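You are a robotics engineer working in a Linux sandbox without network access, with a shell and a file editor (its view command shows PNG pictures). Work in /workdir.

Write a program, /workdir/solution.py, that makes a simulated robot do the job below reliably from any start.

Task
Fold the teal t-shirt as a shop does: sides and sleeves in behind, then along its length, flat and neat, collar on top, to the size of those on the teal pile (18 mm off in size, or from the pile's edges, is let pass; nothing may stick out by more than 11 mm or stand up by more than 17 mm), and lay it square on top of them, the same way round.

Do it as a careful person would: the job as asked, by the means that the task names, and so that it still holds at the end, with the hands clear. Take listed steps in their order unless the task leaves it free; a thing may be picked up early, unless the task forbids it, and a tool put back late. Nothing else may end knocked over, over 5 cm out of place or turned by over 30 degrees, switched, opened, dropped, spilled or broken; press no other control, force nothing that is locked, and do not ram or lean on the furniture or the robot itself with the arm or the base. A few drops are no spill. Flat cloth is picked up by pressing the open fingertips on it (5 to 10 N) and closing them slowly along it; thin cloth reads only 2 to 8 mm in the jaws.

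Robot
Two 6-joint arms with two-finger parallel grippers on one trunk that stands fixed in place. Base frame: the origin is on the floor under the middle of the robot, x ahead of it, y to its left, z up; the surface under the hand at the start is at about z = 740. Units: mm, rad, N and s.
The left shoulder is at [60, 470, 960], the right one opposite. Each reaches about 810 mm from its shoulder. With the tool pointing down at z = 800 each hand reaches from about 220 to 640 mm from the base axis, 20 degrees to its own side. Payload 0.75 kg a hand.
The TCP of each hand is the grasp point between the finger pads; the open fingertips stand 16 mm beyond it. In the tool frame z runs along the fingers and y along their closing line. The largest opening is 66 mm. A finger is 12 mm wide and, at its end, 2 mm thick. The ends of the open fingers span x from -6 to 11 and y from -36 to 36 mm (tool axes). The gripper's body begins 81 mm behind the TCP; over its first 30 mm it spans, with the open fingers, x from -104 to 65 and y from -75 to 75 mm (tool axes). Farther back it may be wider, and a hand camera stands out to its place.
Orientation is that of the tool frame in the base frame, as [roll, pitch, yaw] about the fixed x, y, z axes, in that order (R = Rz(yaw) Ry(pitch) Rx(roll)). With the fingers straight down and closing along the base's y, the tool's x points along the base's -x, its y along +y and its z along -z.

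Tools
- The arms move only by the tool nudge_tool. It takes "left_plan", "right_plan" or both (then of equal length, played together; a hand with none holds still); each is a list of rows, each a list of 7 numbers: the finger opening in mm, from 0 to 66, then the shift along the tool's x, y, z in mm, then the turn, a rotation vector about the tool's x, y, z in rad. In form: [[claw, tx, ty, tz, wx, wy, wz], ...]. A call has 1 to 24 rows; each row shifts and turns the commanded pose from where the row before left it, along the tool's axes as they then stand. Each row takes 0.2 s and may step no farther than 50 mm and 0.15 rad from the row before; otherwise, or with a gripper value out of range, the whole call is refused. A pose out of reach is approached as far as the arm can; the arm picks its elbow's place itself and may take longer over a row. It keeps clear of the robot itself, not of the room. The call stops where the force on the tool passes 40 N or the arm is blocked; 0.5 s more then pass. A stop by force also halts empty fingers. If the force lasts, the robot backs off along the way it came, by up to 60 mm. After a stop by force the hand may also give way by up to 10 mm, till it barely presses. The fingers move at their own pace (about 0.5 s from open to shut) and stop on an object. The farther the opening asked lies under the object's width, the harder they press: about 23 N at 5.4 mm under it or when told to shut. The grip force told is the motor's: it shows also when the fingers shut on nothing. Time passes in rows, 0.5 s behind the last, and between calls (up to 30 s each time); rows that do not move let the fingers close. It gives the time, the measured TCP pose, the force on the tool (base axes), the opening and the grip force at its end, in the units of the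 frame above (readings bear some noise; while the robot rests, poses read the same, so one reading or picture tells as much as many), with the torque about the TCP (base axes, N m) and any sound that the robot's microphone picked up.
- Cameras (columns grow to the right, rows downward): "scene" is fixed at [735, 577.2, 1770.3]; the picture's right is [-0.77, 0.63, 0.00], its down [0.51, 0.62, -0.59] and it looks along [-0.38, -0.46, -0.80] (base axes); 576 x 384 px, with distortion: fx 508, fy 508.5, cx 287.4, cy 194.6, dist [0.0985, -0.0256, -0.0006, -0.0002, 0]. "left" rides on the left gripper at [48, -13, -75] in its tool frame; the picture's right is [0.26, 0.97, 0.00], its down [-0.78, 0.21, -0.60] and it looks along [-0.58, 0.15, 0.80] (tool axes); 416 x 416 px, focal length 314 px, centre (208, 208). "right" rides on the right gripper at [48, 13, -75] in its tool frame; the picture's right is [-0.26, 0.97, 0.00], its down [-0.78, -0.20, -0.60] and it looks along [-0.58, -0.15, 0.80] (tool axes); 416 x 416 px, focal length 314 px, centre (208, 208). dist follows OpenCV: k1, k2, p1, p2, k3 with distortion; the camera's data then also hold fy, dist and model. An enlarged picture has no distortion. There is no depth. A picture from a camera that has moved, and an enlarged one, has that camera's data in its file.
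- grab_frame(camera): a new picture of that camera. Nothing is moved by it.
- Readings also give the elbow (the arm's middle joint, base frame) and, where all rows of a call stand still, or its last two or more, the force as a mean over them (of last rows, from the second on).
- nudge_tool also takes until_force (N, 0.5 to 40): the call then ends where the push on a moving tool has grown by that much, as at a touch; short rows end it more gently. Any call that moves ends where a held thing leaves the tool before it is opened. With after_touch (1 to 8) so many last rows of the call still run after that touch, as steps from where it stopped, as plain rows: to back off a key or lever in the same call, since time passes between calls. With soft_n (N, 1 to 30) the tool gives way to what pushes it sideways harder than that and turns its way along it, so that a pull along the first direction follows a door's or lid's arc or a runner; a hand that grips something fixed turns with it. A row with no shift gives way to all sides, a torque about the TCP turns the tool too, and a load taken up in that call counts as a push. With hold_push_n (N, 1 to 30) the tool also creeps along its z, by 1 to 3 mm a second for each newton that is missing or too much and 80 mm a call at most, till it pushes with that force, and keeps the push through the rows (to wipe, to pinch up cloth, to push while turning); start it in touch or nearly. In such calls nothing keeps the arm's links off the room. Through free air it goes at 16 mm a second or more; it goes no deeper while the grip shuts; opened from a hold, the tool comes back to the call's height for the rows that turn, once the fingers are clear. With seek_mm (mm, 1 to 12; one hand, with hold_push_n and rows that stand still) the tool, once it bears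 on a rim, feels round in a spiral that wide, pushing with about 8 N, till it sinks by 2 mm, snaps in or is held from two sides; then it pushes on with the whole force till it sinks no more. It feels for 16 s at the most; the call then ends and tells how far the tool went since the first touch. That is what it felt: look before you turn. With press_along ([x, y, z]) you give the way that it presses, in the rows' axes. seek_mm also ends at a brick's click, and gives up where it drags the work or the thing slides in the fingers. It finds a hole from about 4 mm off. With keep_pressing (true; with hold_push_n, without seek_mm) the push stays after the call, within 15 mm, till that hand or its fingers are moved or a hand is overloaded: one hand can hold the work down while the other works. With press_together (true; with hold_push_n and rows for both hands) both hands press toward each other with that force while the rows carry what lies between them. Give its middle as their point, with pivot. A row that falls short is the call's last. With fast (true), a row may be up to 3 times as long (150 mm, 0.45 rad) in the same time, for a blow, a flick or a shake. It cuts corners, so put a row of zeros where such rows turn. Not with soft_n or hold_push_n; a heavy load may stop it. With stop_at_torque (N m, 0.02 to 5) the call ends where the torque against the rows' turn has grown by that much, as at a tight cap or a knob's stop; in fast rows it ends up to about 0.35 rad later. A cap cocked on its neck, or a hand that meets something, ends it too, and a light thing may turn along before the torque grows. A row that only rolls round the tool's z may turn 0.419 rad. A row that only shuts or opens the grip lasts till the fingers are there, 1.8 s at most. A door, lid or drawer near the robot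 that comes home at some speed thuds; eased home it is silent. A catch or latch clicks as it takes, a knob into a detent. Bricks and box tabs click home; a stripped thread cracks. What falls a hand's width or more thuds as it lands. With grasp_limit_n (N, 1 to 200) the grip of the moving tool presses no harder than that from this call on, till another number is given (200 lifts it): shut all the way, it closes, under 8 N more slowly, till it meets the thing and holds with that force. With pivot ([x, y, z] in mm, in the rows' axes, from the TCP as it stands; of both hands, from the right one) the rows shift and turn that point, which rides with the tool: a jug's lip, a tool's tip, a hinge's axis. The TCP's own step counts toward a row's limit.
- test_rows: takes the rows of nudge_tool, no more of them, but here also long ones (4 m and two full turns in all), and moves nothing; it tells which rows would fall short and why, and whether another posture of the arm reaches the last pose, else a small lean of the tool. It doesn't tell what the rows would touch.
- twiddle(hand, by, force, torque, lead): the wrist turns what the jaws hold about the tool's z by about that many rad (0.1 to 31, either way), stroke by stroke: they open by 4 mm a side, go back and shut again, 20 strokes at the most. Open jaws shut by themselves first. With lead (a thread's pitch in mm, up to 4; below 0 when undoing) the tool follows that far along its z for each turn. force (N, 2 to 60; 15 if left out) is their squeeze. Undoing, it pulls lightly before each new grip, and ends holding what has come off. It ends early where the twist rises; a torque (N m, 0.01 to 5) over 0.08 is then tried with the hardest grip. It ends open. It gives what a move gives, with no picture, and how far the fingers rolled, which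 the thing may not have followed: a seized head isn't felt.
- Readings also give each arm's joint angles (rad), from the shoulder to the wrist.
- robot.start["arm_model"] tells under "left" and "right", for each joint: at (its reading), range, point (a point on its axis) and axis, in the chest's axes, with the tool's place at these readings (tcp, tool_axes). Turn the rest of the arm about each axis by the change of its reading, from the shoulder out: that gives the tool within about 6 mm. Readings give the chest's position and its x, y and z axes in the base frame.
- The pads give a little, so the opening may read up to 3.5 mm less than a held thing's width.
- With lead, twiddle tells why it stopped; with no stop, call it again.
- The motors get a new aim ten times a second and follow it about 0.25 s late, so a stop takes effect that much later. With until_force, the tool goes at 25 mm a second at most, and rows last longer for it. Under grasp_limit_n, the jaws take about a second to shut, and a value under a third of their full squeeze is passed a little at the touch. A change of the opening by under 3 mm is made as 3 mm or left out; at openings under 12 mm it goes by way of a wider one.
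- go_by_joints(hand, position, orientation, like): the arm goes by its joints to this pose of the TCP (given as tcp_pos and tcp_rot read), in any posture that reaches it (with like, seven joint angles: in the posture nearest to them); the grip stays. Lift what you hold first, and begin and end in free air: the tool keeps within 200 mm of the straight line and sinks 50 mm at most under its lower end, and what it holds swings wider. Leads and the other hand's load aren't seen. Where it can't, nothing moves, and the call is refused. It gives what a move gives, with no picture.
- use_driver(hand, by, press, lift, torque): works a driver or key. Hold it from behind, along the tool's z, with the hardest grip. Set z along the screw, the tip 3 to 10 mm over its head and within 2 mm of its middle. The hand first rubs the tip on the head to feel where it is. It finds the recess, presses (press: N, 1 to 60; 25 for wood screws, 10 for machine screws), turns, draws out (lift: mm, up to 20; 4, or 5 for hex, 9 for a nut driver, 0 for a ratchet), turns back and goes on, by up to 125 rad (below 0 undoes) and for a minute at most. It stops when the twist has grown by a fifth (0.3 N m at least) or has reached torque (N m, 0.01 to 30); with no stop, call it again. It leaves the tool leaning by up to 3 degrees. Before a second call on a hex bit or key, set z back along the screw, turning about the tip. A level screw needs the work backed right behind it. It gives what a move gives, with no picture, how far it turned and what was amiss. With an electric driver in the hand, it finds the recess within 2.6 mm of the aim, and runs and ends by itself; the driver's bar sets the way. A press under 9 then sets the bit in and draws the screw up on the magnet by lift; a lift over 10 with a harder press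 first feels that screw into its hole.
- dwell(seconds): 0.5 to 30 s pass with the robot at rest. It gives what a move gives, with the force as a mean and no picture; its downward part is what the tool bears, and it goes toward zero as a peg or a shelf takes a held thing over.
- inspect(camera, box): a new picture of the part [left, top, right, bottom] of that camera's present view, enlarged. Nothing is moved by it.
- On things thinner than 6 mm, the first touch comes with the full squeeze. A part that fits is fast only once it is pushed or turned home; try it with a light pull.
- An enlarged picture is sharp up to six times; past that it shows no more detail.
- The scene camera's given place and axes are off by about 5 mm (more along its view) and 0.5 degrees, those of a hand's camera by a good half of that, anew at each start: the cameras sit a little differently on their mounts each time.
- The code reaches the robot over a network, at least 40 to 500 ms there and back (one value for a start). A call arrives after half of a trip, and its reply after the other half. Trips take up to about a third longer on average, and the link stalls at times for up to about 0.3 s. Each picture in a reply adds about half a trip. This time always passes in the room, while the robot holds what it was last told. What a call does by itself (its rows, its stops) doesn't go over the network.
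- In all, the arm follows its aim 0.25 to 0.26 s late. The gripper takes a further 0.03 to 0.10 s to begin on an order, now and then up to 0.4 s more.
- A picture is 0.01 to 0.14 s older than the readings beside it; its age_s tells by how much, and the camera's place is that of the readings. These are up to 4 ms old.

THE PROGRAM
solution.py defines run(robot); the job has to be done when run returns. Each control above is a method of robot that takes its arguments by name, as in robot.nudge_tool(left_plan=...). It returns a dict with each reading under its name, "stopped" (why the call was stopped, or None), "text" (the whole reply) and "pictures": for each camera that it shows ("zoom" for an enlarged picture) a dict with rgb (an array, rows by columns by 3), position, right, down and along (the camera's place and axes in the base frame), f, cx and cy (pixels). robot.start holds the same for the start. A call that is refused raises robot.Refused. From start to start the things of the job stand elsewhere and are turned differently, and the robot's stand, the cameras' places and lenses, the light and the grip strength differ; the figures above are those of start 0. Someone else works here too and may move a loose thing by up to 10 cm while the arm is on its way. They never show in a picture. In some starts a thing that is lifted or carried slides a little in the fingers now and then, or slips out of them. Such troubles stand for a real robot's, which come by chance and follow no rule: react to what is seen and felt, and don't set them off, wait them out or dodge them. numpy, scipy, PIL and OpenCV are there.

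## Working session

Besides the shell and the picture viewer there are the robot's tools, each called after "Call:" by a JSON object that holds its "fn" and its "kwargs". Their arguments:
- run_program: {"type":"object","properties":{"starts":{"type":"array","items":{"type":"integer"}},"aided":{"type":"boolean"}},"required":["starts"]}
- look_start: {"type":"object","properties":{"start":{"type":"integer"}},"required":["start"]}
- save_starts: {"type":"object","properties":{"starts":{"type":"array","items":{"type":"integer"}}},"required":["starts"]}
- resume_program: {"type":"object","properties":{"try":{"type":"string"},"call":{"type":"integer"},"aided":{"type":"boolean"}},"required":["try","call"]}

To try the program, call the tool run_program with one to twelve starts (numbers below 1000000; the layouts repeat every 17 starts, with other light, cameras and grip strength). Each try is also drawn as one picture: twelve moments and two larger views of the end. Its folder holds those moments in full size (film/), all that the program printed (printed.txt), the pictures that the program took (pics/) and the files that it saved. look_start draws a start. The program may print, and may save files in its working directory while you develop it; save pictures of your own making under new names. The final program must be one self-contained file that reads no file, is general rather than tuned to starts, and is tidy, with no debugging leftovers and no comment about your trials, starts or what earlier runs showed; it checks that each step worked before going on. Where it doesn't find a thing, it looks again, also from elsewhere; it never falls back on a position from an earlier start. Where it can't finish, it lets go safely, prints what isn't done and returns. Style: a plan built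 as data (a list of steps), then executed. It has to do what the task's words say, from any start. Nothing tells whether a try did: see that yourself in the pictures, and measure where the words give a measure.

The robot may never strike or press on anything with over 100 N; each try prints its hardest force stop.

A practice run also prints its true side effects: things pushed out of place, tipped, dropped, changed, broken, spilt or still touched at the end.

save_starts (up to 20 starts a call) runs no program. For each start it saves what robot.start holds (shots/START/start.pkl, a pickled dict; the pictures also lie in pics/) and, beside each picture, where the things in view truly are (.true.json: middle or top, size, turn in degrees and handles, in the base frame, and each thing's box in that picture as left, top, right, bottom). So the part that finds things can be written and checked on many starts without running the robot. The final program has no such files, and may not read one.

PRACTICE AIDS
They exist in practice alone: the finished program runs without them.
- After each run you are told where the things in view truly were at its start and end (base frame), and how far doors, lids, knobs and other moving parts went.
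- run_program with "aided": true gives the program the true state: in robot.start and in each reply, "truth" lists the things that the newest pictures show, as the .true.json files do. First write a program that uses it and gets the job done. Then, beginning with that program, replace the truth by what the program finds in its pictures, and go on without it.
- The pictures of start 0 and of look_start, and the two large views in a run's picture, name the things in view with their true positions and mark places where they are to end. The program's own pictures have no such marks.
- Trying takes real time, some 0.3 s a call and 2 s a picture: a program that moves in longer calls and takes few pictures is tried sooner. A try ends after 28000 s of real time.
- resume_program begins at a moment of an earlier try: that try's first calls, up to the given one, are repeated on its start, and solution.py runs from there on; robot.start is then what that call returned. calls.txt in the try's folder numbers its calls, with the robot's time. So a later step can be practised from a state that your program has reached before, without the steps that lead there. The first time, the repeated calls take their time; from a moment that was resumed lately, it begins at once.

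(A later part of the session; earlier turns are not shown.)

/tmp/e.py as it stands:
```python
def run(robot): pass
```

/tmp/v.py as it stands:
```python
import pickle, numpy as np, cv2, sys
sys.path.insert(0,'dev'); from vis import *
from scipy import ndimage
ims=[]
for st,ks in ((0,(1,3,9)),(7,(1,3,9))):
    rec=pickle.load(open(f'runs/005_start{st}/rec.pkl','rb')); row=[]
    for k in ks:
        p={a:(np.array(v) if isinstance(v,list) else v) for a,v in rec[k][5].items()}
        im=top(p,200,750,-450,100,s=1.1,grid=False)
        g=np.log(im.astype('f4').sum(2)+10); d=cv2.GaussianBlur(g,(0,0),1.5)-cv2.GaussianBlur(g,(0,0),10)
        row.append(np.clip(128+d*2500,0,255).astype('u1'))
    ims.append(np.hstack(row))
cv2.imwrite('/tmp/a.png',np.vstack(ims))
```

```bash
cd /workdir; cat m3.sh; wc -l d3/*.py; cat d3/e.py
```

```text
#!/bin/bash
cd /workdir; ./mk.sh d3/a.py d3/b.py d3/dev.py d3/v.py d3/c.py d3/d.py d3/e.py
   211 d3/a.py
   254 d3/b.py
   196 d3/c.py
   112 d3/d.py
    68 d3/dev.py
   521 d3/e.py
   413 d3/e022.py
   455 d3/e023.py
   521 d3/e024.py
  1205 d3/sol018.py
  1227 d3/sol019.py
  1279 d3/sol023.py
  1374 d3/sol024.py
    12 d3/v.py
    12 d3/x.py
  7860 total
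# ---------------------------------------------------------------- the steps

OVERVIEW = [((340, 215, 1260), (340, 100), 1.57), ((450, 215, 1230), (610, 100), 1.57)]
SURVEY = [((300, 250, 1250), (450, 200), -2.4), ((330, 300, 1150), (480, 250), 0), ((450, 250, 1050), (500, 300), 0),
          ((330, 520, 1200), (480, 560), 0), ((400, 500, 1250), (450, 520), 1.7), ((330, 330, 1250), (480, 200), 1.57)] + OVERVIEW
STRIP_EDGE, STRIP_TURN, STRIP_WIDTHS = np.array([278., 112.]), 0.145, (193., 183.)
FAR_LEFT = (0.45, 1)


class Job:
    """What the steps share: the arms, the pile's place and where it belongs, and the shirt as last seen."""

    def __init__(self, robot):
        self.arms = Arms(robot)
        self.pile = self.home = self.shirt = self.rims = None
        self.first_grip, self.regrasps, self.on_pile = ('left', (0, 1)), 1, False

    def sweep(self, stations, middle=0.):
        """Views from the left hand's stations and their mirror images for the right hand."""
        views = []
        for (x, y, z), (to_x, to_y), down in stations:
            views += self.arms.look(**{h: looking(h, [x, middle + s * y, z], [to_x, middle + s * to_y], s * down)
                                       for h, s in SIDE.items()})
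        return views

    def find_shirt(self, views, height=0.):
        pieces = Map(views, height).pieces(footprint(self.pile, 18))
        expect(pieces, 'the shirt is not in sight')
        self.shirt = pieces[0]
        return self.shirt

    def overview(self, middle=0., height=0., name='o'):
        order = -1 if self.arms.where('left')[0] > 430 else 1
        views = self.sweep(OVERVIEW[::order], middle)
        record(self, views, name, middle)  # DEV
        return self.find_shirt(views, height)

    def on_rim(self, q):
        tips = fingertips(q)[:2] + np.outer((-18, 0, 18), axes(q)[:2, 1])
        return self.rims[tuple(np.clip((tips - CORNER) / CELL + 0.5, 0, np.subtract(MAP_SHAPE, 1)).astype(int).T)].any()

    def pinch_near(self, hand, xy, inward, yaws, most_turn=0.5, **options):
        """A pinch at xy, or as little farther inward as reach and the card's rim call for; None if there is none."""
        poses = [pinch_pose(hand, xy + depth * inward, yaws, most_turn, **options) for depth in range(0, 43, 6)]
        q = min((q for q in poses if q is not None), key=self.on_rim, default=None)  # DEV
        log('TAKE', hand, xy.round(), None if q is None else (q.round(2), self.on_rim(q), [k for k, p in enumerate(poses) if p is q]))  # DEV
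        return min((q for q in poses if q is not None), key=self.on_rim, default=None)

    def pinch_of_tip(self, hand, toward, depth):
        tip, out = self.shirt.tip(toward)
        yaws = sorted((angle_of(out), angle_of(-out)), key=lambda yaw: abs(wrap(yaw - azimuth(hand, tip))))
        return self.pinch_near(hand, tip - depth * out, -out, yaws, 1.3)

    def find_pile(self, near, turned=0.):
        """Looks down on the pile, again if it is not where it was expected; it may have turned less than meant."""
        for _ in range(3):
            views = self.arms.look(right=looking_down('right', near[:2]))
            pieces = Map(views, PILE_TOP + (11 if self.on_pile else -5)).pieces(least=15000)
            expect(pieces, 'the pile is not in sight')
            turns = near[2] + np.arange(min(-turned, 0) - 0.3, max(-turned, 0) + 0.3, 0.025)
            self.pile, fit = fit_pile(np.any([piece.mask for piece in pieces], 0), near, turns, 7 * self.on_pile)
            record_pile(self, views, fit)  # DEV
            if np.linalg.norm((self.pile - near)[:2]) < 45:
                break
            near, turned = self.pile, 0.
        expect(fit > 0.3, 'the pile is not in sight')
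        return views

    def slide_pile(self, goal, weights, fence):
        for count in range(6):
            off = off_goal(self.pile, goal, weights)[0]
            if off < 15 + 2 * count:
                break
            push, cost = next_push(self.pile, goal, weights, fence)
            log('PUSH', self.pile.round(2), goal.round(2), round(off), 'cost', round(cost), push.places[-1, 0].round(2))  # DEV
            if off < 30 and cost > 1.5 * off - 8:
                break
            push_pile(self.arms, push)
            self.find_pile(push.places[-1, 0], push.places[-1, 0, 2] - self.pile[2])
        return off_goal(self.pile, goal, weights)[0]


def survey(job):
    """Calibrates the arms on the table's marks, and finds the pile and the shirt."""
    views = []
    for middle in (0., -120., 120.):
        views += job.sweep(SURVEY if not views else SURVEY[3:], middle)
        agreeing = [job.arms.calibration.fit(views, reach) for reach in (70, 16)][-1]
        log(agreeing)  # DEV
        for piece in Map(views, PILE_TOP - 5).pieces():
            emblem = piece.emblem()
            if emblem is not None:
                place, size = piece.box(angle_of(piece.middle - emblem))
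                log('PIECE', place.round(2), size.round(), round(piece.area / size.prod(), 2))  # DEV
                if np.abs(size / 2 - PILE_HALF).max() < 22 and piece.area > 0.8 * size.prod():
                    job.pile = place
        if job.pile is not None and min(agreeing.values()) >= 40:
            break
    expect(job.pile is not None, 'the teal pile is not in sight')
    job.rims = Map(views).rims()
    im = draw(views); im[(job.rims & ~shrunk(job.rims, 2))[::-1, ::-1]] = (255, 0, 0); cv2.imwrite('m0.png', im[..., ::-1])  # DEV
    job.find_shirt(views[-6:])


def take_tip(job, hand, toward, viewpoint, depth=20., seen=False):
    """Pinches the shirt where it reaches farthest that way, looking anew before each further try."""
    for extra in (0, 8, 16, 40):
        if extra or not seen:
            job.find_shirt(job.arms.look(**{hand: viewpoint}))
        q = job.pinch_of_tip(hand, toward, depth + extra)
        if q is not None:
            job.arms.pinch(44., 7., **{hand: q})
            if job.arms.holds(hand, 1.5):
                return
            job.arms.release([hand], OPEN)
    raise Trouble('the fingers did not get a corner of the shirt')


def take_corner(job):
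    """A hand takes the shirt by an outer point."""
    grips = [job.first_grip] + [(h, (x, s * y)) for h, s in SIDE.items() for x, y in ((0, 1), (-1, 1), (-1, 0))]
    hand, toward = next((grip for grip in grips if job.pinch_of_tip(*grip, 20.) is not None), (None, None))
    expect(hand, 'the shirt lies out of reach')
    if (hand, toward) != job.first_grip:
        job.regrasps = 2
    job.first_grip = 'left', FAR_LEFT
    s, tip = SIDE[hand], job.shirt.tip(toward)[0]
    viewpoint = looking(hand, [max(tip[0] - 60, 270), tip[1] + s * 50, 1020], tip)
    job.arms.move(**{hand: viewpoint, OTHER[hand]: looking(OTHER[hand], [380, -s * 330, 1100], [420, -s * 100])})
    take_tip(job, hand, toward, viewpoint)


def take_diagonal(job):
    """Hung by one point and trailed aside, the shirt ends in its farthest corner, which the other hand takes."""
    arms = job.arms
    holder = max(HANDS, key=arms.held)
    for _ in range(job.regrasps):
        free, s = OTHER[holder], SIDE[holder]
        if arms.gap[free] == 0:
            arms.release([free], OPEN, rise=40)
        arms.carry(**{holder: [arms.aim(holder, 150) + shift([-20, -s * 40]), aloft(holder, [350, -s * 50, 1200]),
                               aloft(holder, [320, -s * 110, 1355])],
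                      free: [looking(free, [380, -s * 380, 1100], [420, -s * 150])] * 3})
        viewpoint = looking(free, [360, -s * 130, 1080], [380, -s * 30])
        trail = ((320, -110, 1300), (340, 60, 1235), (380, 220, 1110), (400, 390, 960))
        arms.carry(**{holder: [aloft(holder, [x, s * y, z]) for x, y, z in trail],
                      free: [arms.aim(free)] * 2 + [looking(free, [380, -s * 250, 1080], [400, -s * 60]), viewpoint]})
        take_tip(job, free, (0, -s), viewpoint, 24.)
        holder = free
    arms.carry(**{holder: arms.aim(holder, 150), OTHER[holder]: aloft(OTHER[holder], [380, -SIDE[holder] * 350, 1080])})


def take_sleeves(job):
    """Laid out by its diagonal, the shirt trails its free sleeve near the hand that has the hem, which changes over."""
    arms, middle = job.arms, 115.
    stations = ((330, 1190), (280, 1160), (290, 1110), (420, 1040), (590, 870))
    arms.carry(**{h: [aloft(h, [x, middle + s * 245, z]) for x, z in stations] for h, s in SIDE.items()})
    for hand in ('right', 'left'):
        s = SIDE[hand]
        viewpoint = looking(hand, [350, middle + s * 225, 1130], [380, middle + s * 105])
        arms.move(gaps={hand: OPEN}, **{hand: [arms.aim(hand), arms.aim(hand), arms.aim(hand, 100) + shift([-30, 0]), viewpoint]})
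        x, y = job.find_shirt([arms.view(hand)]).tip((-1, 0))[0]
        record(job, KEPT_VIEWS[-1:], 'm2')  # DEV
        log('M2', hand, x, y)  # DEV
        expect(x < 460, 'no sleeve trails from the shirt')
        if hand == 'left' or y < middle + 10:
            take_tip(job, hand, (-1, s * 0.36), viewpoint, seen=True)
            break
        take_tip(job, hand, (0.7, -1), looking(hand, [500, -180, 1080], [530, -80]), 24.)
    other = OTHER[hand]
    arms.carry(**{hand: arms.aim(hand, 230) + shift([0, -80 if hand == 'right' else 0]),
                  other: aloft(other, [500, 280 if other == 'left' else -210, 1020], -0.9 * SIDE[other])})


def side_by_side(middle, half, height, turned=0., inward=0.3):
    line = way(np.pi / 2 + turned)
    return {h: fingers_at(h, np.array(middle) + s * half * line, height, turned - s * np.pi / 2, -s * inward * line)
            for h, s in SIDE.items()}


def lay_by_sleeves(job):
    """Lays the shirt down away from the robot, so that its hem lies flat in front."""
    y = np.clip(job.pile[1] + 415, 0, 40)
    stations = ((380, 205, 470), (250, 225, 460))
    job.arms.carry(**path(*[side_by_side((x, y), half, height) for x, half, height in stations]))
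    fault(job, 'sleeves')  # DEV
    job.arms.carry(**path(*[side_by_side((x, y), 225, height) for x, height in ((250, 400), (400, 290), (560, 120), (625, 25))]))
    job.arms.release(HANDS, 44.)
    shirt = job.overview(name='m4')
    width = np.linalg.norm(shirt.tip((-1, 1))[0] - shirt.tip((-1, -1))[0])
    log('M4', round(width), shirt.area, shirt.tip((-1, 1))[0], shirt.tip((-1, -1))[0])  # DEV
    expect(290 < width < 385 and shirt.area > 103000, 'the hem does not lie spread')


def lay_by_hem(job):
    """Hangs the shirt by the corners of its hem and lays it down toward the robot, flat with the collar away."""
    arms = job.arms
    corners = {h: job.shirt.tip((-1, s))[0] for h, s in SIDE.items()}
    line = unit(corners['left'] - corners['right'])
    up = -across(line)
    poses = {h: job.pinch_near(h, corners[h] + 17 * up - 14 * s * line, up, [angle_of(-s * line)]) for h, s in SIDE.items()}
    arms.grasp(34., poses, dict.fromkeys(HANDS, 6 * up))
    half = Pair(arms).span / 2 + 4
    rising = (((340, 0), half - 4, 170), ((480, 0), half, 380), ((620, -4), half, 485), ((722, -8), half, 475, -0.06))
    arms.carry(rest=2, **path(*[side_by_side(*station) for station in rising]))
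    fault(job, 'hem')  # DEV
    sinking = ((665, 425), (570, 360), (470, 280), (380, 180), (308, 82), (281, 32))
    arms.carry(**path(*[side_by_side((x, 56 - 0.088 * x), half, height, -0.085) for x, height in sinking]))
    arms.move(25, **side_by_side((270, 32), half, 6, -0.085, 0.15))
    arms.release(HANDS, 46., (-14, 0))
    shirt = job.overview(15., name='m5')
    hem, along = body_of(shirt)
    widths = np.diff(shirt.edges(hem, along, np.arange(40, 250, 30)), axis=0)[0]
    length, emblem = shirt.span(hem, along)[1], shirt.emblem()
    log('M5', hem.round(), along.round(3), widths.round(), round(length), None if emblem is None else spin(emblem - hem, -angle_of(along)).round())  # DEV
    expect(np.abs(widths - 348).max() < 32 and 435 < length < 505, 'the shirt does not lie flat')
    if V['faults'][:1] == [('face', None)]: V['faults'].pop(0); emblem = None  # DEV
    if emblem is None:
        job.first_grip = 'right', (-1, 1)
    expect(emblem is not None, 'the shirt lies face down')
    expect(np.abs(spin(emblem - hem, -angle_of(along)) - [length - 168, 0]).max() < 25, 'the shirt does not lie straight')


def body_of(shirt):
    """The middle of the spread shirt's hem, and the way from there to its collar."""
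    middle, along = shirt.axis(shirt.middle, way(-0.08), np.arange(-170, 1, 10))
    return middle + along * shirt.span(middle, along, 120)[0], along


def tuck_first_side(job):
    """Hangs the shirt by the line of the first fold, turns it across and lays it down over that side and sleeve."""
    arms, width = job.arms, 40.
    hem, along = body_of(job.shirt)
    right = -across(along)
    at_hem, at_collar = (hem + right * (breadth / 2 - 5) for breadth in STRIP_WIDTHS)
    ends = job.shirt.span(at_hem, along, 6)[0] + 18, job.shirt.span(at_collar, along, 6)[1] - 21
    poses = {'left': job.pinch_near('left', at_hem + along * ends[0], along, [angle_of(along)]),
             'right': job.pinch_near('right', at_collar + along * ends[1], -along, [angle_of(along)])}
    arms.grasp(width, poses, {'left': 6 * along, 'right': -6 * along})
    pair, out, heading = Pair(arms), way(STRIP_TURN), np.pi / 2 + STRIP_TURN
    end = STRIP_EDGE + out * (width / 2 + 5)
    arms.carry(rest=3, **path(pair(pair.middle + [3, 10], pair.heading, 70, keep=1),
                              pair(pair.middle + [5, 45], pair.heading - 0.3, 180, keep=0.5),
                              pair((480, 25), heading + 0.65, 300), pair((575, 110), heading + 0.2, 378),
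                              pair(end + 338 * out, heading, 366, slack=-3)))

    def laying(ahead, height):
        return pair(end + ahead * out, heading, height, min(0.35, ahead / 300), (0, -0.4 * (ahead < 200)), slack=-3)

    arms.carry(38, **path(*[laying(*p) for p in ((310, 305), (250, 238), (195, 168), (160, 125), (95, 70), (50, 35))]))
    arms.move(25, **path(laying(14, 16), laying(0, 10)))
    arms.settle(**laying(0, 10))
    arms.release(HANDS, width + 4, -16 * out)
    job.first_grip = 'left', (1, -0.6)
    shirt = job.overview(STRIP_EDGE[1], 3., name='f0')
    edge, along = near_edge_of(shirt)
    far, near = shirt.edges(edge, along, np.arange(-180, 201, 20))
    emblem = shirt.emblem()
    log('F0', edge.round(), along.round(3), near.round(), (near - far)[-9:].round(), shirt.span(edge, along).round(), None if emblem is None else spin(emblem - edge, -angle_of(along)).round())  # DEV
    fault(job, 'f0')  # DEV
    expect(emblem is not None and np.abs(near).max() < 20 and np.abs(far[-8:] + 268).max() < 40, 'the first side is not tucked in well')


def near_edge_of(shirt):
    return shirt.axis(STRIP_EDGE + 100 * way(STRIP_TURN), way(np.pi / 2 + STRIP_TURN), np.arange(-170, 171, 10), (0, 1))


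def tuck_second_side(job):
    """Lifts the line of the second fold until that side and sleeve hang, and lays it back over them."""
    arms, width = job.arms, 40.
    edge, along = near_edge_of(job.shirt)
    out = -across(along)
    at_hem, at_collar = (edge + out * (breadth - 4) for breadth in STRIP_WIDTHS)
    ends = job.shirt.span(at_hem, along, 6)[1] - 18, job.shirt.span(at_collar, along, 6)[0] + 21
    poses = {'left': job.pinch_near('left', at_hem + along * ends[0], -along, [angle_of(-along)]),
             'right': job.pinch_near('right', at_collar + along * ends[1], along, [angle_of(along)])}
    arms.grasp(width, poses, {'left': -6 * along, 'right': 6 * along})
    pair = Pair(arms)
    end = pair.middle - out * ((pair.middle - (at_hem + at_collar) / 2) @ out)

    def over(back, height):
        return pair(end - back * out, pair.heading, height, keep=1., slack=-3)

    arms.carry(35, rest=2, **path(over(18, 42), over(53, 95), over(98, 133), over(128, 142)))
    arms.carry(28, **path(*[over(back, height) for back, height in ((124, 112), (87, 66), (47, 34), (13, 16), (0, 10))]))
    arms.settle(**over(0, 10))
    arms.release(HANDS, width + 4, 24 * out)
    shirt = job.overview(STRIP_EDGE[1], 6., name='f1')
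    collar, along = strip_of(shirt, along)
    widths = np.diff(shirt.edges(collar, along, np.arange(50, 451, 25)), axis=0)[0]
    emblem = shirt.emblem()
    log('F1', collar.round(), along.round(3), widths.round(), shirt.span(collar, along).round(), None if emblem is None else spin(emblem - collar, -angle_of(along)).round())  # DEV
    fault(job, 'f1')  # DEV
    expect(emblem is not None and 150 < widths.min() and widths.max() < 250, 'the second side is not tucked in well')


def strip_of(shirt, along):
    """The middle of the strip's collar end, and the way from there along the strip."""
    half = np.diff(shirt.span(shirt.middle, along))[0] / 2 - 45
    middle, along = shirt.axis(shirt.middle, along, np.linspace(-half, half, 30))
    return middle + along * shirt.span(middle, along)[0], along


def fetch_pile(job):
    """Slides the pile up to the strip's collar, where both hands reach it."""
    collar, along = strip_of(job.shirt, way(np.pi / 2 + STRIP_TURN))
    job.arms.move(left=parked('left'), right=job.arms.aim('right'))
    job.find_pile(job.pile)
    job.home = job.pile if job.home is None else job.home
    beside, line = collar - along * (PILE_HALF[1] + 7), across(along)
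    goal = np.append(beside + line * (388 - beside[0]) / line[0], 0.22)
    off = job.slide_pile(goal, np.array([0.9, 0.9, 75]), (collar, along))
    log('FETCHED', job.pile.round(2), goal.round(2), round(off))  # DEV
    expect(off < 40, 'the pile did not come near enough')
    if ((footprint(job.pile, 0) & job.shirt.mask).sum() > 20):
        log('TOUCH')  # DEV


def fold_onto_pile(job):
    """Hangs the strip by the line of its cross fold and lays it on the pile with the collar on top."""
    arms, width, place, chest, half = job.arms, 48., job.pile, 248., 58.
    collar, along = strip_of(job.shirt, way(np.pi / 2 + STRIP_TURN))
    line = -across(along)
    right, left = job.shirt.edges(collar, along, chest + np.arange(-40, 1, 10)).mean(1)
    crease = collar + along * chest - line * (right + left) / 2
    poses = {'left': job.pinch_near('left', crease + half * line, -line, [angle_of(-line) + 0.1], height=4., least_lean=0.4),
             'right': job.pinch_near('right', crease - half * line - 3.5 * along, line, [angle_of(line)], height=4., least_lean=0.72)}
    expect(all(q is not None for q in poses.values()), 'the strip lies out of reach')
    arms.move(gaps=dict.fromkeys(HANDS, width), **{h: poses[h] + shift(s * 40 * line, 150) for h, s in SIDE.items()})
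    arms.grasp(width, poses, {h: s * 3 * line for h, s in SIDE.items()}, 9., 4.6)
    pair, forward = Pair(arms), way(place[2])
    skew, length = wrap(pair.heading - angle_of(line)), (pair.middle - collar) @ along
    heading = place[2] + np.pi / 2 + 0.04 + 0.3 * skew
    end = place[:2] - forward * (length / 2 - 22) + across(forward) * ((pair.middle - crease) @ line)
    log('FOLD', 'skew', round(skew, 3), 'length', round(length), 'end', end.round())  # DEV

    def both(middle, heading, height, forward=0., slack=1.):
        """The right hand leans inward as far as the left one has to."""
        reached = -pair(middle, heading, height, forward, (0.4, 0.4), slack=slack)['left'][3:5] @ way(heading)
        return pair(middle, heading, height, forward, (0.4, max(reached, 0.72)), slack=slack)

    def over_pile(ahead, height, tilt=0., slack=1.):
        return both(end + forward * ahead, heading, PILE_TOP + height, tilt, slack)

    hang = next((d for d in range(236, 200, -4) if reaches('left', over_pile(d, 272)['left'])), 200)
    tilt = next((t for t in np.arange(0.35, -0.3, -0.05) if reaches('left', over_pile(-22, 15, t)['left'])), -0.3)
    log('HANG', hang)  # DEV
    log('TILT', round(tilt, 2))  # DEV
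    arms.carry(25, **pair(pair.middle, pair.heading, 70, keep=1., slack=6))
    arms.carry(35, **path(both(pair.middle, pair.heading, 170, slack=8), both(pair.middle, pair.heading, 260, slack=8),
                          both((pair.middle + end + forward * hang) / 2, (pair.heading + heading) / 2, PILE_TOP + 265, slack=8),
                          over_pile(hang, 252, slack=8)))
    arms.settle(**over_pile(hang, 252))
    lags = arms.lags(**over_pile(hang, 252))
    stations = [over_pile(hang * share, height, max(tilt, 0.35 * share))
                for share, height in ((0.89, 203), (0.64, 138), (0.36, 74), (0.16, 40))]
    job.on_pile = True
    arms.carry(30, **{h: [q + lags[h] * [1, 1, 0.5, 0, 0, 0] for q in qs] for h, qs in path(*stations).items()})
    for _ in range(2):
        arms.settle(**over_pile(0, 22, tilt))
    arms.release(HANDS, 44., -forward * 20)
    arms.move(**{h: [arms.aim(h, 40) + shift([30, s * 70]), aloft(h, [380, place[1] + s * 260, 1080])] for h, s in SIDE.items()})


def on_pile(place, along, aside):
    return place[:2] + spin(np.array([along, aside], float), place[2])


def push_side(job, side, style):
    """The right fingertips nudge a side of the folded shirt in, where it has spread near the collar."""
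    arms, place = job.arms, job.pile
    lean, stations = STYLES[style]
    inward = -side * across(way(place[2]))
    poses = [fingers_at('right', on_pile(place, 68, side * (off + 7)), PILE_TOP + height, place[2] + np.pi / 2, lean * inward)
             for off, height in stations]
    arms.move(gaps={'right': 54.}, right=[poses[0] + shift(rise=110), poses[0]])
    arms.settle(right=poses[0])
    lag = arms.lags(right=None)['right'] * [1, 1, 1, 0, 0, 0]
    arms.move(15, right=[q + lag for q in poses[1:]])
    arms.settle(right=poses[-1])
    log('   pushed to', spin(fingertips(arms.where('right'))[:2] - place[:2], -place[2]).round(), (fingertips(arms.where('right'))[2] - TABLE - PILE_TOP).round(1))  # DEV
    arms.move(30, right=[arms.aim('right') - shift(40 * inward), arms.aim('right', 110) - shift(45 * inward)])


def pat(job, spots, depth, rest):
    """The open right fingertips press the folded shirt flat at these places."""
    arms, place = job.arms, job.pile
    above, down = ([fingers_at('right', on_pile(place, *spot), PILE_TOP + height, place[2]) for spot in spots] for height in (62, depth))
    arms.move(gaps={'right': 44.}, right=[above[0] + shift(rise=40), above[0]])
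    arms.move(35, right=[q for a, d in zip(above, down) for q in (a, d, *[d] * rest, a + shift(rise=6))])


def height_of_packet(job):
    """The left camera looks across the pile, level with the shirt on it."""
    arms, place = job.arms, job.pile
    yaw = place[2] - np.pi / 2 - 0.15
    q = pose(at(on_pile(place, 0, 330), 85), 0.95 * way(yaw), yaw)
    q -= pose(axes(q) @ CAMERA['left'][0])
    arms.move(gaps={'left': OPEN}, left=[q + shift(rise=150), q], right=[aloft('right', [380, place[1] - 260, 1080])] * 2)
    arms.settle(left=q)
    view = arms.view('left')
    cv2.imwrite(numbered('sl') + '.png', view.rgb[..., ::-1])  # DEV
    arms.move(left=[q + shift(rise=200), parked('left')])
    return view.rise(np.array([on_pile(place, along, 0) for along in range(-100, 101, 2)]), PILE_TOP)


def check_packet(job):
    """Looks at the folded shirt from above and from the side."""
    arms, place = job.arms, job.pile

    def look(name):
        record_packet(job, arms.look(right=looking_down('right', place[:2])), place, PILE_TOP, name)
    arms.move(left=parked('left'), right=looking_down('right', place[:2]))
    look('g1')
    if arms.reading['time_s'] > 480: return  # DEV
    for side in (-1, 1):
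        push_side(job, side, V['style'])
        log('SQUARED', side, V['style']); tell(arms.robot, ('right',))
    look('g2')
    for spots in (((-92, -42), (-92, 42)), ((-15, 44), (-15, -44)), ((20, -55), (20, 33)), ((50, 55), (50, -33)), ((80, -48), (80, 48))):
        pat(job, spots, V['depth'], V['rest'])
        log('PAT', spots); tell(arms.robot, ('right',))
    look('g3')
    for side in (1, -1):
        push_side(job, side, V['style2'])
        log('SQUARED', side, V['style2']); tell(arms.robot, ('right',))
    look('g4')
    pat(job, ((35, -44), (35, 0), (35, 44), (65, 22), (65, -22)), V['depth'] - 12, V['rest'])
    look('g5')
    log('HEIGHT', height_of_packet(job))


def return_pile(job):
    """Slides the pile back to where it stood."""
    if job.home is not None:
        off = job.slide_pile(job.home, np.array([0.7, 0.7, 55]), (np.array([0., 60.]), way(np.pi / 2)))
        job.arms.move(**{h: parked(h) for h in HANDS})
        expect(off < 35, 'the pile is not back in its place')


def put_down(job):
    """Lowers what a hand still holds onto the middle of the table, its held point last, and lets go."""
    arms = job.arms
    holder = max(HANDS, key=arms.held)
    free = [h for h in HANDS if h != holder or not arms.holds(h)]
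    lifted = {h: arms.aim(h, np.clip(950 - arms.aim(h)[2], 0, 120)) for h in HANDS}
    arms.move(gaps=dict.fromkeys(free, OPEN), **{h: [arms.aim(h)] * 3 + [lifted[h], parked(h)] for h in free})
    if holder not in free:
        lowering = ((340, -50, 1300), (320, 30, 1340), (345, 40, 1130), (365, 85, 950), (380, 185, 830))
        arms.move(**{holder: [lifted[holder]] + [aloft(holder, p) for p in lowering]})
        arms.release([holder], OPEN)
        job.first_grip, job.on_pile = (holder, FAR_LEFT), False


def take_off_pile(job):
    """Lifts a shirt that lies badly off the pile by its shoulder."""
    if job.on_pile:
        place = job.pile
        q = job.pinch_near('right', on_pile(place, 70, 60), -way(place[2]), [place[2]], height=PILE_TOP + 8)
        job.arms.grasp(50., {'right': q}, {'right': -20 * way(place[2])})
        put_down(job)
        job.first_grip = 'left', FAR_LEFT


def search(job):
    """Finds the shirt anew, wherever it has come to lie."""
    views, job.regrasps = [], 2
    for middle in (40., -200., 250.):
        views += job.sweep(OVERVIEW, middle)
        if Map(views).pieces(footprint(job.pile, 18), 15000):
            break
    record(job, views, 'r', 40.)  # DEV
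    job.find_shirt(views)


# ---------------------------------------------------------------- the plan

START_OVER = [('put the shirt down', put_down),
              ('take the shirt off the pile', take_off_pile),
              ('slide the pile back', return_pile),
              ('find the shirt again', search)]
PLAN = [('take the shirt by a corner', take_corner),
        ('take the opposite corner', take_diagonal),
        ('take both sleeves', take_sleeves),
        ('lay the shirt out by its sleeves', lay_by_sleeves),
        ('lay it flat by its hem', lay_by_hem),
        ('tuck in the first side and sleeve', tuck_first_side),
        ('tuck in the second side and sleeve', tuck_second_side),
        ('slide the pile within reach', fetch_pile),
        ('fold the shirt along its length onto the pile', fold_onto_pile),
        ('check the folded shirt', check_packet)]
FINISH = [('empty the hands', put_down),
          ('slide the pile back', return_pile)]


def carry_out(job, steps):
    """Runs steps in their order, and returns what went wrong in the first that fails."""
    for name, step in steps:
        if job.arms.reading['time_s'] > 545 and steps is not FINISH and name != 'check the folded shirt': return 'cap'  # DEV
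        log('STEP', name)  # DEV
        try:
            step(job)
        except (Trouble, job.arms.robot.Refused) as trouble:
            log('TROUBLE', name, trouble)  # DEV
            return f'{name}: {trouble}'
        except Exception:  # DEV
            import traceback; log('CRASH', traceback.format_exc()); return 'crash'  # DEV


def run(robot):
    choose_variant(robot)  # DEV
    job = Job(robot)
    survey(job)
    trouble = carry_out(job, PLAN)
    for _ in range(5):
        if trouble and trouble != 'cap':
            print(trouble)
            trouble = carry_out(job, START_OVER + PLAN)
    if job.arms.reading['time_s'] < 520:  # DEV
        carry_out(job, FINISH)
    finish(job)  # DEV
```

```bash
cd /workdir; cat d3/a.py d3/dev.py d3/v.py
```

```text
"""Folds the teal t-shirt as a shop does and lays it on the teal pile.

The hands spread the shirt face up, tuck each side in behind, and fold the strip along its length as they lay it
on the pile. The pile lies beyond the left hand's reach, so the right hand slides it near and back again.
"""
import re

import numpy as np
import cv2
from scipy import ndimage, optimize
from scipy.spatial.transform import Rotation


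class Trouble(Exception):
    """A step did not have its effect."""


def expect(condition, otherwise):
    if not condition:
        raise Trouble(otherwise)


# ---------------------------------------------------------------- the arms' geometry

HANDS = ('left', 'right')
SIDE = {'left': 1, 'right': -1}
OTHER = {'left': 'right', 'right': 'left'}
UP = np.array([0., 0., 1.])
TABLE, TRUNK_FRONT, TRUNK_TOP = 740., 172., 830.
SHOULDER = {'left': np.array([60., 470., 960.]), 'right': np.array([60., -470., 960.])}
UPPER_ARM, FOREARM, WRIST, BEND = 305.85, 300., 199.7, 0.196
LIMITS = np.array([[-2.95, 2.95], [-1.7, 1.19], [0.57, 3.], [-2.3, 2.3], [0.22, 2.1], [-2.9, 2.9]])
FINGERTIP, OPEN = 16., 66.
GRIPPER_BODY = np.array([[x, s * y, z] for x, y, z in ((-104, 35, -81), (70, 35, -70), (20, 70, -81), (-20, 70, -81))
                         for s in (1, -1)], float)
CAMERA = {'left': (np.array([48., -13., -75.]), np.array([[.26, .97, 0.], [-.78, .21, -.6], [-.58, .15, .8]]).T),
          'right': (np.array([48., 13., -75.]), np.array([[-.26, .97, 0.], [-.78, -.2, -.6], [-.58, -.15, .8]]).T)}


def unit(v):
    v = np.asarray(v, float)
    return v / max(np.linalg.norm(v), 1e-9)


def way(angle):
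    return np.array([np.cos(angle), np.sin(angle)])


def angle_of(v):
    return float(np.arctan2(v[1], v[0]))


def across(v):
    return np.array([-v[1], v[0]])


def wrap(angle):
    return (angle + np.pi) % (2 * np.pi) - np.pi


def spin(v, angle):
    c, s = np.cos(angle), np.sin(angle)
    return np.stack([v[..., 0] * c - v[..., 1] * s, v[..., 0] * s + v[..., 1] * c], -1)


def turn(vector):
    return Rotation.from_rotvec(vector).as_matrix()


def at(xy, height):
    return np.array([xy[0], xy[1], TABLE + height])


def azimuth(hand, p):
    return angle_of(np.asarray(p[:2]) - SHOULDER[hand][:2])


def pose(p, lean=(0., 0.), yaw=0.):
    """A tool pose as six numbers: its place, the way its fingers lean from straight down, and its yaw."""
    return np.array([*p, *lean, yaw], float)


def shift(xy=(0., 0.), rise=0.):
    return pose([*xy, rise])


def axes(q):
    return turn([q[4], -q[3], 0.]) @ turn([0., 0., q[5]]) @ np.diag([-1., 1., -1.])


def fingertips(q):
    return q[:3] + FINGERTIP * axes(q)[:, 2]


def pose_of(hand, p, rot):
    z = rot[:, 2]
    lean = unit(z[:2]) * np.arccos(np.clip(-z[2], -1, 1))
    y = turn([lean[1], -lean[0], 0.]).T @ rot[:, 1]
    ahead = azimuth(hand, p - WRIST * z)
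    return pose(p, lean, ahead + wrap(angle_of(y) - np.pi / 2 - ahead))


def joints(hand, q):
    """The arm's joint angles at a pose, or None beyond its reach."""
    rot = axes(q)
    w = q[:3] - rot[:, 2] * WRIST - SHOULDER[hand]
    d = np.linalg.norm(w)
    if not 60 < d < UPPER_ARM + FOREARM - 0.5:
        return None
    rise = np.arctan2(w[2], np.hypot(w[0], w[1]))
    upper = rise + np.arccos((UPPER_ARM ** 2 + d * d - FOREARM ** 2) / (2 * UPPER_ARM * d))
    fore = rise - np.arccos((FOREARM ** 2 + d * d - UPPER_ARM ** 2) / (2 * FOREARM * d))
    m = (turn([0., 0., angle_of(w)]) @ turn([0., -fore, 0.])).T @ rot @ np.array([[0, 0, -1.], [0, 1, 0], [1, 0, 0]])
    wrist = np.arctan2(m[1, 0], -m[2, 0]), np.arccos(np.clip(m[0, 0], -1, 1)), np.arctan2(m[0, 1], m[0, 2])
    return np.array([angle_of(w), np.pi / 2 - upper - BEND, upper + BEND - fore, *wrist])


def tool_at(shoulder, j):
    """The TCP's place and axes at these joint angles; takes one posture or many."""
    base, upper, fore = j[..., 0], j[..., 1] + BEND, j[..., 1] + j[..., 2] - np.pi / 2
    out = UPPER_ARM * np.sin(upper) + FOREARM * np.cos(fore)
    wrist = np.stack([out * np.cos(base), out * np.sin(base), UPPER_ARM * np.cos(upper) - FOREARM * np.sin(fore)], -1)
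    rot = (Rotation.from_euler('ZY', np.stack([base, fore], -1)) * Rotation.from_euler('XYX', j[..., 3:])).as_matrix()
    rot = rot @ np.array([[0, 0, 1.], [0, 1, 0], [-1, 0, 0]])
    return shoulder + wrist + WRIST * rot[..., 2], rot


def with_offsets(hand, q, offsets):
    """The pose that the tool has if the joints stand off by these angles."""
    j = joints(hand, q)
    if j is None:
        return q
    moved = pose_of(hand, *tool_at(SHOULDER[hand], j + offsets))
    moved[5] = q[5] + wrap(moved[5] - q[5])
    return moved


def reaches(hand, q):
    """Whether the arm gets to a pose within its joints' ranges and with the gripper clear of the trunk."""
    j, body = joints(hand, q), q[:3] + GRIPPER_BODY @ axes(q).T
    room = np.hypot(np.maximum(body[:, 0] - TRUNK_FRONT, 0), np.maximum(body[:, 2] - TRUNK_TOP, 0)).min()
    return j is not None and (LIMITS[:, 0] < j).all() and (j < LIMITS[:, 1]).all() and room > 12


def leaning_out(hand, xy, posed):
    """The first pose that the arm reaches as the lean that is added to it grows outward, or else the nearest."""
    outward, tried = way(azimuth(hand, xy)), []
    for extra in np.arange(0., 2.2, 0.02):
        q = posed(extra * outward)
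        j = joints(hand, q)
        if j is not None and j[1] < LIMITS[1, 1] and j[2] > LIMITS[2, 0] and j[4] < LIMITS[4, 1]:
            return q
        tried.append(q)
    return min(tried, key=lambda q: np.linalg.norm(q[:3] - WRIST * axes(q)[:, 2] - SHOULDER[hand]))


def within_reach(hand, q):
    return leaning_out(hand, q, lambda extra: pose(q[:3], q[3:5] + extra, q[5]))


def tipped(xy, height, yaw, lean):
    """The pose with the fingertips at this place."""
    q = pose(at(xy, height), lean, yaw)
    return q - pose(FINGERTIP * axes(q)[:, 2])


def fingers_at(hand, xy, height, yaw, lean=(0., 0.)):
    """The pose with the fingertips at this place, leaning outward as far as the arm needs."""
    return leaning_out(hand, xy, lambda extra: tipped(xy, height, yaw, lean + extra))


def aloft(hand, p, yaw=None):
    """An easy pose for the hand at a place in free air."""
    ahead = azimuth(hand, p)
    return pose(p, 0.4 * way(ahead), ahead if yaw is None else yaw)


def parked(hand):
    return aloft(hand, [360, SIDE[hand] * 330, 1060])


def looking(hand, eye, target, down=None):
    """The pose that puts a hand's camera at eye, looking at a place on the table, the picture's bottom toward down."""
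    eye = np.asarray(eye, float)
    along = unit(at(target, 0) - eye)
    down = np.append(way(SIDE[hand] * np.pi / 2 if down is None else down), 0.)
    down = unit(down - along * (down @ along))
    u, _, v = np.linalg.svd(CAMERA[hand][1])
    rot = np.column_stack([np.cross(down, along), down, along]) @ (u @ v).T
    return pose_of(hand, eye - rot @ CAMERA[hand][0], rot)


def looking_down(hand, xy):
    """The pose with the camera straight over a place, which then shows between the fingers."""
    ahead = azimuth(hand, xy) - 0.25 * SIDE[hand]
    return looking(hand, [*xy, 1270.], xy + 135 * way(ahead), ahead + np.pi)


def pinch_pose(hand, xy, yaws, most_turn, height=0., least_lean=0.):
    """Level fingertips at xy, as near to one of the yaws and as upright as reach allows; None if there is no such pose."""
    ahead = azimuth(hand, xy)
    for off in (o for o in (0, .1, -.1, .2, -.2, .3, -.3, .45, -.45, .6, -.6, .9, -.9, 1.2, -1.2) if abs(o) <= most_turn):
        for tilt in np.arange(least_lean, 0.9, 0.05):
            for yaw in (ahead + wrap(y + off - ahead) for y in yaws):
                for lean in (tilt, -tilt) if tilt < 0.56 and not least_lean else (tilt,):
                    q = tipped(xy, height, yaw, lean * way(yaw))
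                    if reaches(hand, q + shift(rise=40)) and reaches(hand, q + shift(rise=-12)):
                        return q
    return None


import pickle
V={}; KEPT_VIEWS=[]; COUNT={}
def log(*a):
    with open('log.txt','a') as f:
        with np.printoptions(suppress=True,linewidth=250): print(*a,file=f)
def cell_of(xy): return (np.asarray(xy,float)-CORNER)/CELL
CENTRES=[(481,137),(368,-62),(354,35),(353,-45),(352,-45),(439,-117),(393,-25),(523,88),(456,96),(423,118),(534,77),(432,64),(552,118),(475,42),(473,42),(490,-160),(544,92)]
def layout(t): return int(np.argmin(np.linalg.norm(np.array(CENTRES)-t['centre'][:2],axis=1)))
def note_move(s,tracks,off):
    r=s.reading
    with np.printoptions(suppress=True,linewidth=250):
        log(' t',r['time_s'],r['stopped'] or '','SHORT' if off>=60 else '',*[f"| {h[0]} {s.where(h)[:3].round(0)} {s.where(h)[3:].round(2)} err {(s.read(h)-s.command[h])[:3].round(0)} F {r[h+'_ft_force']} gap {r[h+'_finger_gap']}" for h in tracks])
    for l in r['text'].split('\n'):
        if 'reach' in l or 'clear' in l or 'short' in l: log('   NOTE',l[:260])
def keep_view(v):
    KEPT_VIEWS.append(v)
    with open('views.pkl','ab') as f: pickle.dump({k:x for k,x in v.__dict__.items() if k not in ('colours','clear')},f)
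    log('  view',len(KEPT_VIEWS)-1,v.hand)
def shirt_of(r):
    for t in r.get('truth') or []:
        if t['name']=='teal t-shirt': return t
def tell(robot,cams=('right','left','scene')):
    if 'truth' not in robot.start: return
    for c in cams:
        r=robot.grab_frame(camera=c); t=shirt_of(r)
        for u in r.get('truth') or []:
            if u['name']=='folded teal t-shirt': log('  SLAB',u['centre'],u['yaw'])
        if t: log('  TRUTH',{k:t[k] for k in t if k not in ('name','box','handles')}); return t
def draw(views,name=None,height=0.,pts=(),polys=(),box=None,zoom=1):
    out=np.zeros(MAP_SHAPE+(3,),'u1'); W=np.zeros(MAP_SHAPE)
    for v in views:
        seen=v.from_above(height)[3]; w=seen/(np.linalg.norm(MAP-v.eye[:2],axis=2)+0.35*(v.eye[2]-TABLE))
        im=cv2.remap(np.ascontiguousarray(v.rgb),v.pixels(MAP,height),None,cv2.INTER_LINEAR); b=w>W; out[b]=im[b]; W[b]=w[b]
    out=cv2.resize(out,None,fx=zoom,fy=zoom,interpolation=cv2.INTER_CUBIC)
    c=lambda p:tuple(int(round((t+.5)*zoom-.5)) for t in cell_of(p[:2])[::-1])
    for x in range(200,900,100):
        for y in range(-800,600,100): cv2.circle(out,c((x,y)),1 if y and x!=400 else 2,(255,255,0),-1)
    for k,p in enumerate(pts): cv2.circle(out,c(p),3,[(255,0,0),(255,0,255),(0,0,255),(255,255,255)][k%4],1)
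    for k,P in enumerate(polys): cv2.polylines(out,[np.array([c(p) for p in P],'i4')],True,[(255,0,0),(255,0,255),(0,0,255)][k%3],1)
    if box is not None:
        (i0,j0),(i1,j1)=(np.clip(cell_of(b),0,None).astype(int)*zoom for b in (box[:2],box[2:])); out=out[i0:i1,j0:j1]
    out=np.ascontiguousarray(out[::-1,::-1])
    if name: cv2.imwrite(name,out[...,::-1])
    return out
def numbered(name):
    COUNT[name]=COUNT.get(name,-1)+1; return name+('_%d'%COUNT[name] if COUNT[name] else '')
def record(job,views,name,middle=0.):
    t=tell(job.arms.robot,(views[-1].hand,)) if name!='m2' else None
    draw(views,numbered(name)+'.png',zoom=2,box=np.array([170,-340+middle,770,340+middle]),pts=[np.array(c[:2]) for c in t['own_corners']+[t['neck']]] if t else [])
def outline_at(p): return [p[:2]+spin(np.array(k)*[122,107.5],p[2]) for k in ((1,1),(1,-1),(-1,-1),(-1,1))]
def record_pile(job,views,size):
    log('PILE',job.pile.round(2),np.round(size,2)); tell(job.arms.robot,('right',))
    draw(views,numbered('p')+'.png',52 if job.on_pile else 36,zoom=2,box=np.array([*(job.pile[:2]-190),*(job.pile[:2]+190)]),polys=[outline_at(job.pile)])
def zoom(robot,name,p,half=(85,70)):
    c=robot.start['pictures']['scene']
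    d=np.asarray(p,float)-c['position']; x,y=np.array([d@c['right'],d@c['down']])/(d@c['along'])*c['f']+[c['cx'],c['cy']]
    x,y=np.clip(x,half[0],575-half[0]),np.clip(y,half[1],383-half[1]); r=robot.inspect(camera='scene',box=[int(x-half[0]),int(y-half[1]),int(x+half[0]),int(y+half[1])])
    cv2.imwrite(numbered(name)+'.png',r['pictures']['zoom']['rgb'][...,::-1]); t=shirt_of(r)
    if t: log('  TRUTH',name,{k:t[k] for k in t if k not in ('name','box','handles')})
def record_packet(job,views,place,top,name):
    draw(views,numbered(name)+'.png',top+14,zoom=3,box=np.array([*(place[:2]-180),*(place[:2]+180)]),polys=[outline_at(place)])
    s=min(Map(views,top+12).pieces(),key=lambda p:np.linalg.norm(p.middle-place[:2])); u=way(place[2]); e=s.emblem()
    log('PACKET',name,place.round(2),'len',s.span(place[:2],u).round(),'edges',*s.edges(place[:2],u,np.arange(-90,91,30)).round(),'emblem',None if e is None else spin(e-place[:2],-place[2]).round())
    zoom(job.arms.robot,name+'z',at(place[:2],top+20),(70,58))
def finish(job):
    log('HOME',job.home,job.pile); tell(job.arms.robot)
def choose_variant(robot):
    L=layout(shirt_of(robot.start)) if shirt_of(robot.start) else -1; V.update(variant(ORDER.index(L) if L in ORDER else 0)); log('layout',L,V)
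ORDER=[0,1,2,3,5,7,8,10,11,12,14,16]
STYLES=[(0.,((150,3),(96,3))),(-.45,((150,-6),(108,-6))),(.5,((150,-4),(114,0),(94,10))),(-.25,((150,4),(88,4)))]
def variant(n):
    faults={1:[('f1',None),('f0',None)],4:[('hem','left'),('face',None)],7:[('sleeves','left'),('hem','right'),('f0',None)]}.get(n,[])
    k=[0,0,1,2,0,3,0,0,1,2,3,0][n]
    return dict(faults=faults,style=k,style2=(k+(1,2,3)[n%3])%4,depth=(0,-12)[n%2],rest=(0,2)[n//2%2])
def fault(job,name):
    if V['faults'] and V['faults'][0][0]==name:
        hand=V['faults'].pop(0)[1]
        if hand:
            job.arms.move(gaps={hand:30.},rest=2,**{hand:job.arms.aim(hand)}); job.arms.move(gaps={hand:0.},rest=4,**{hand:job.arms.aim(hand)})
        raise Trouble('test fault '+name)
```

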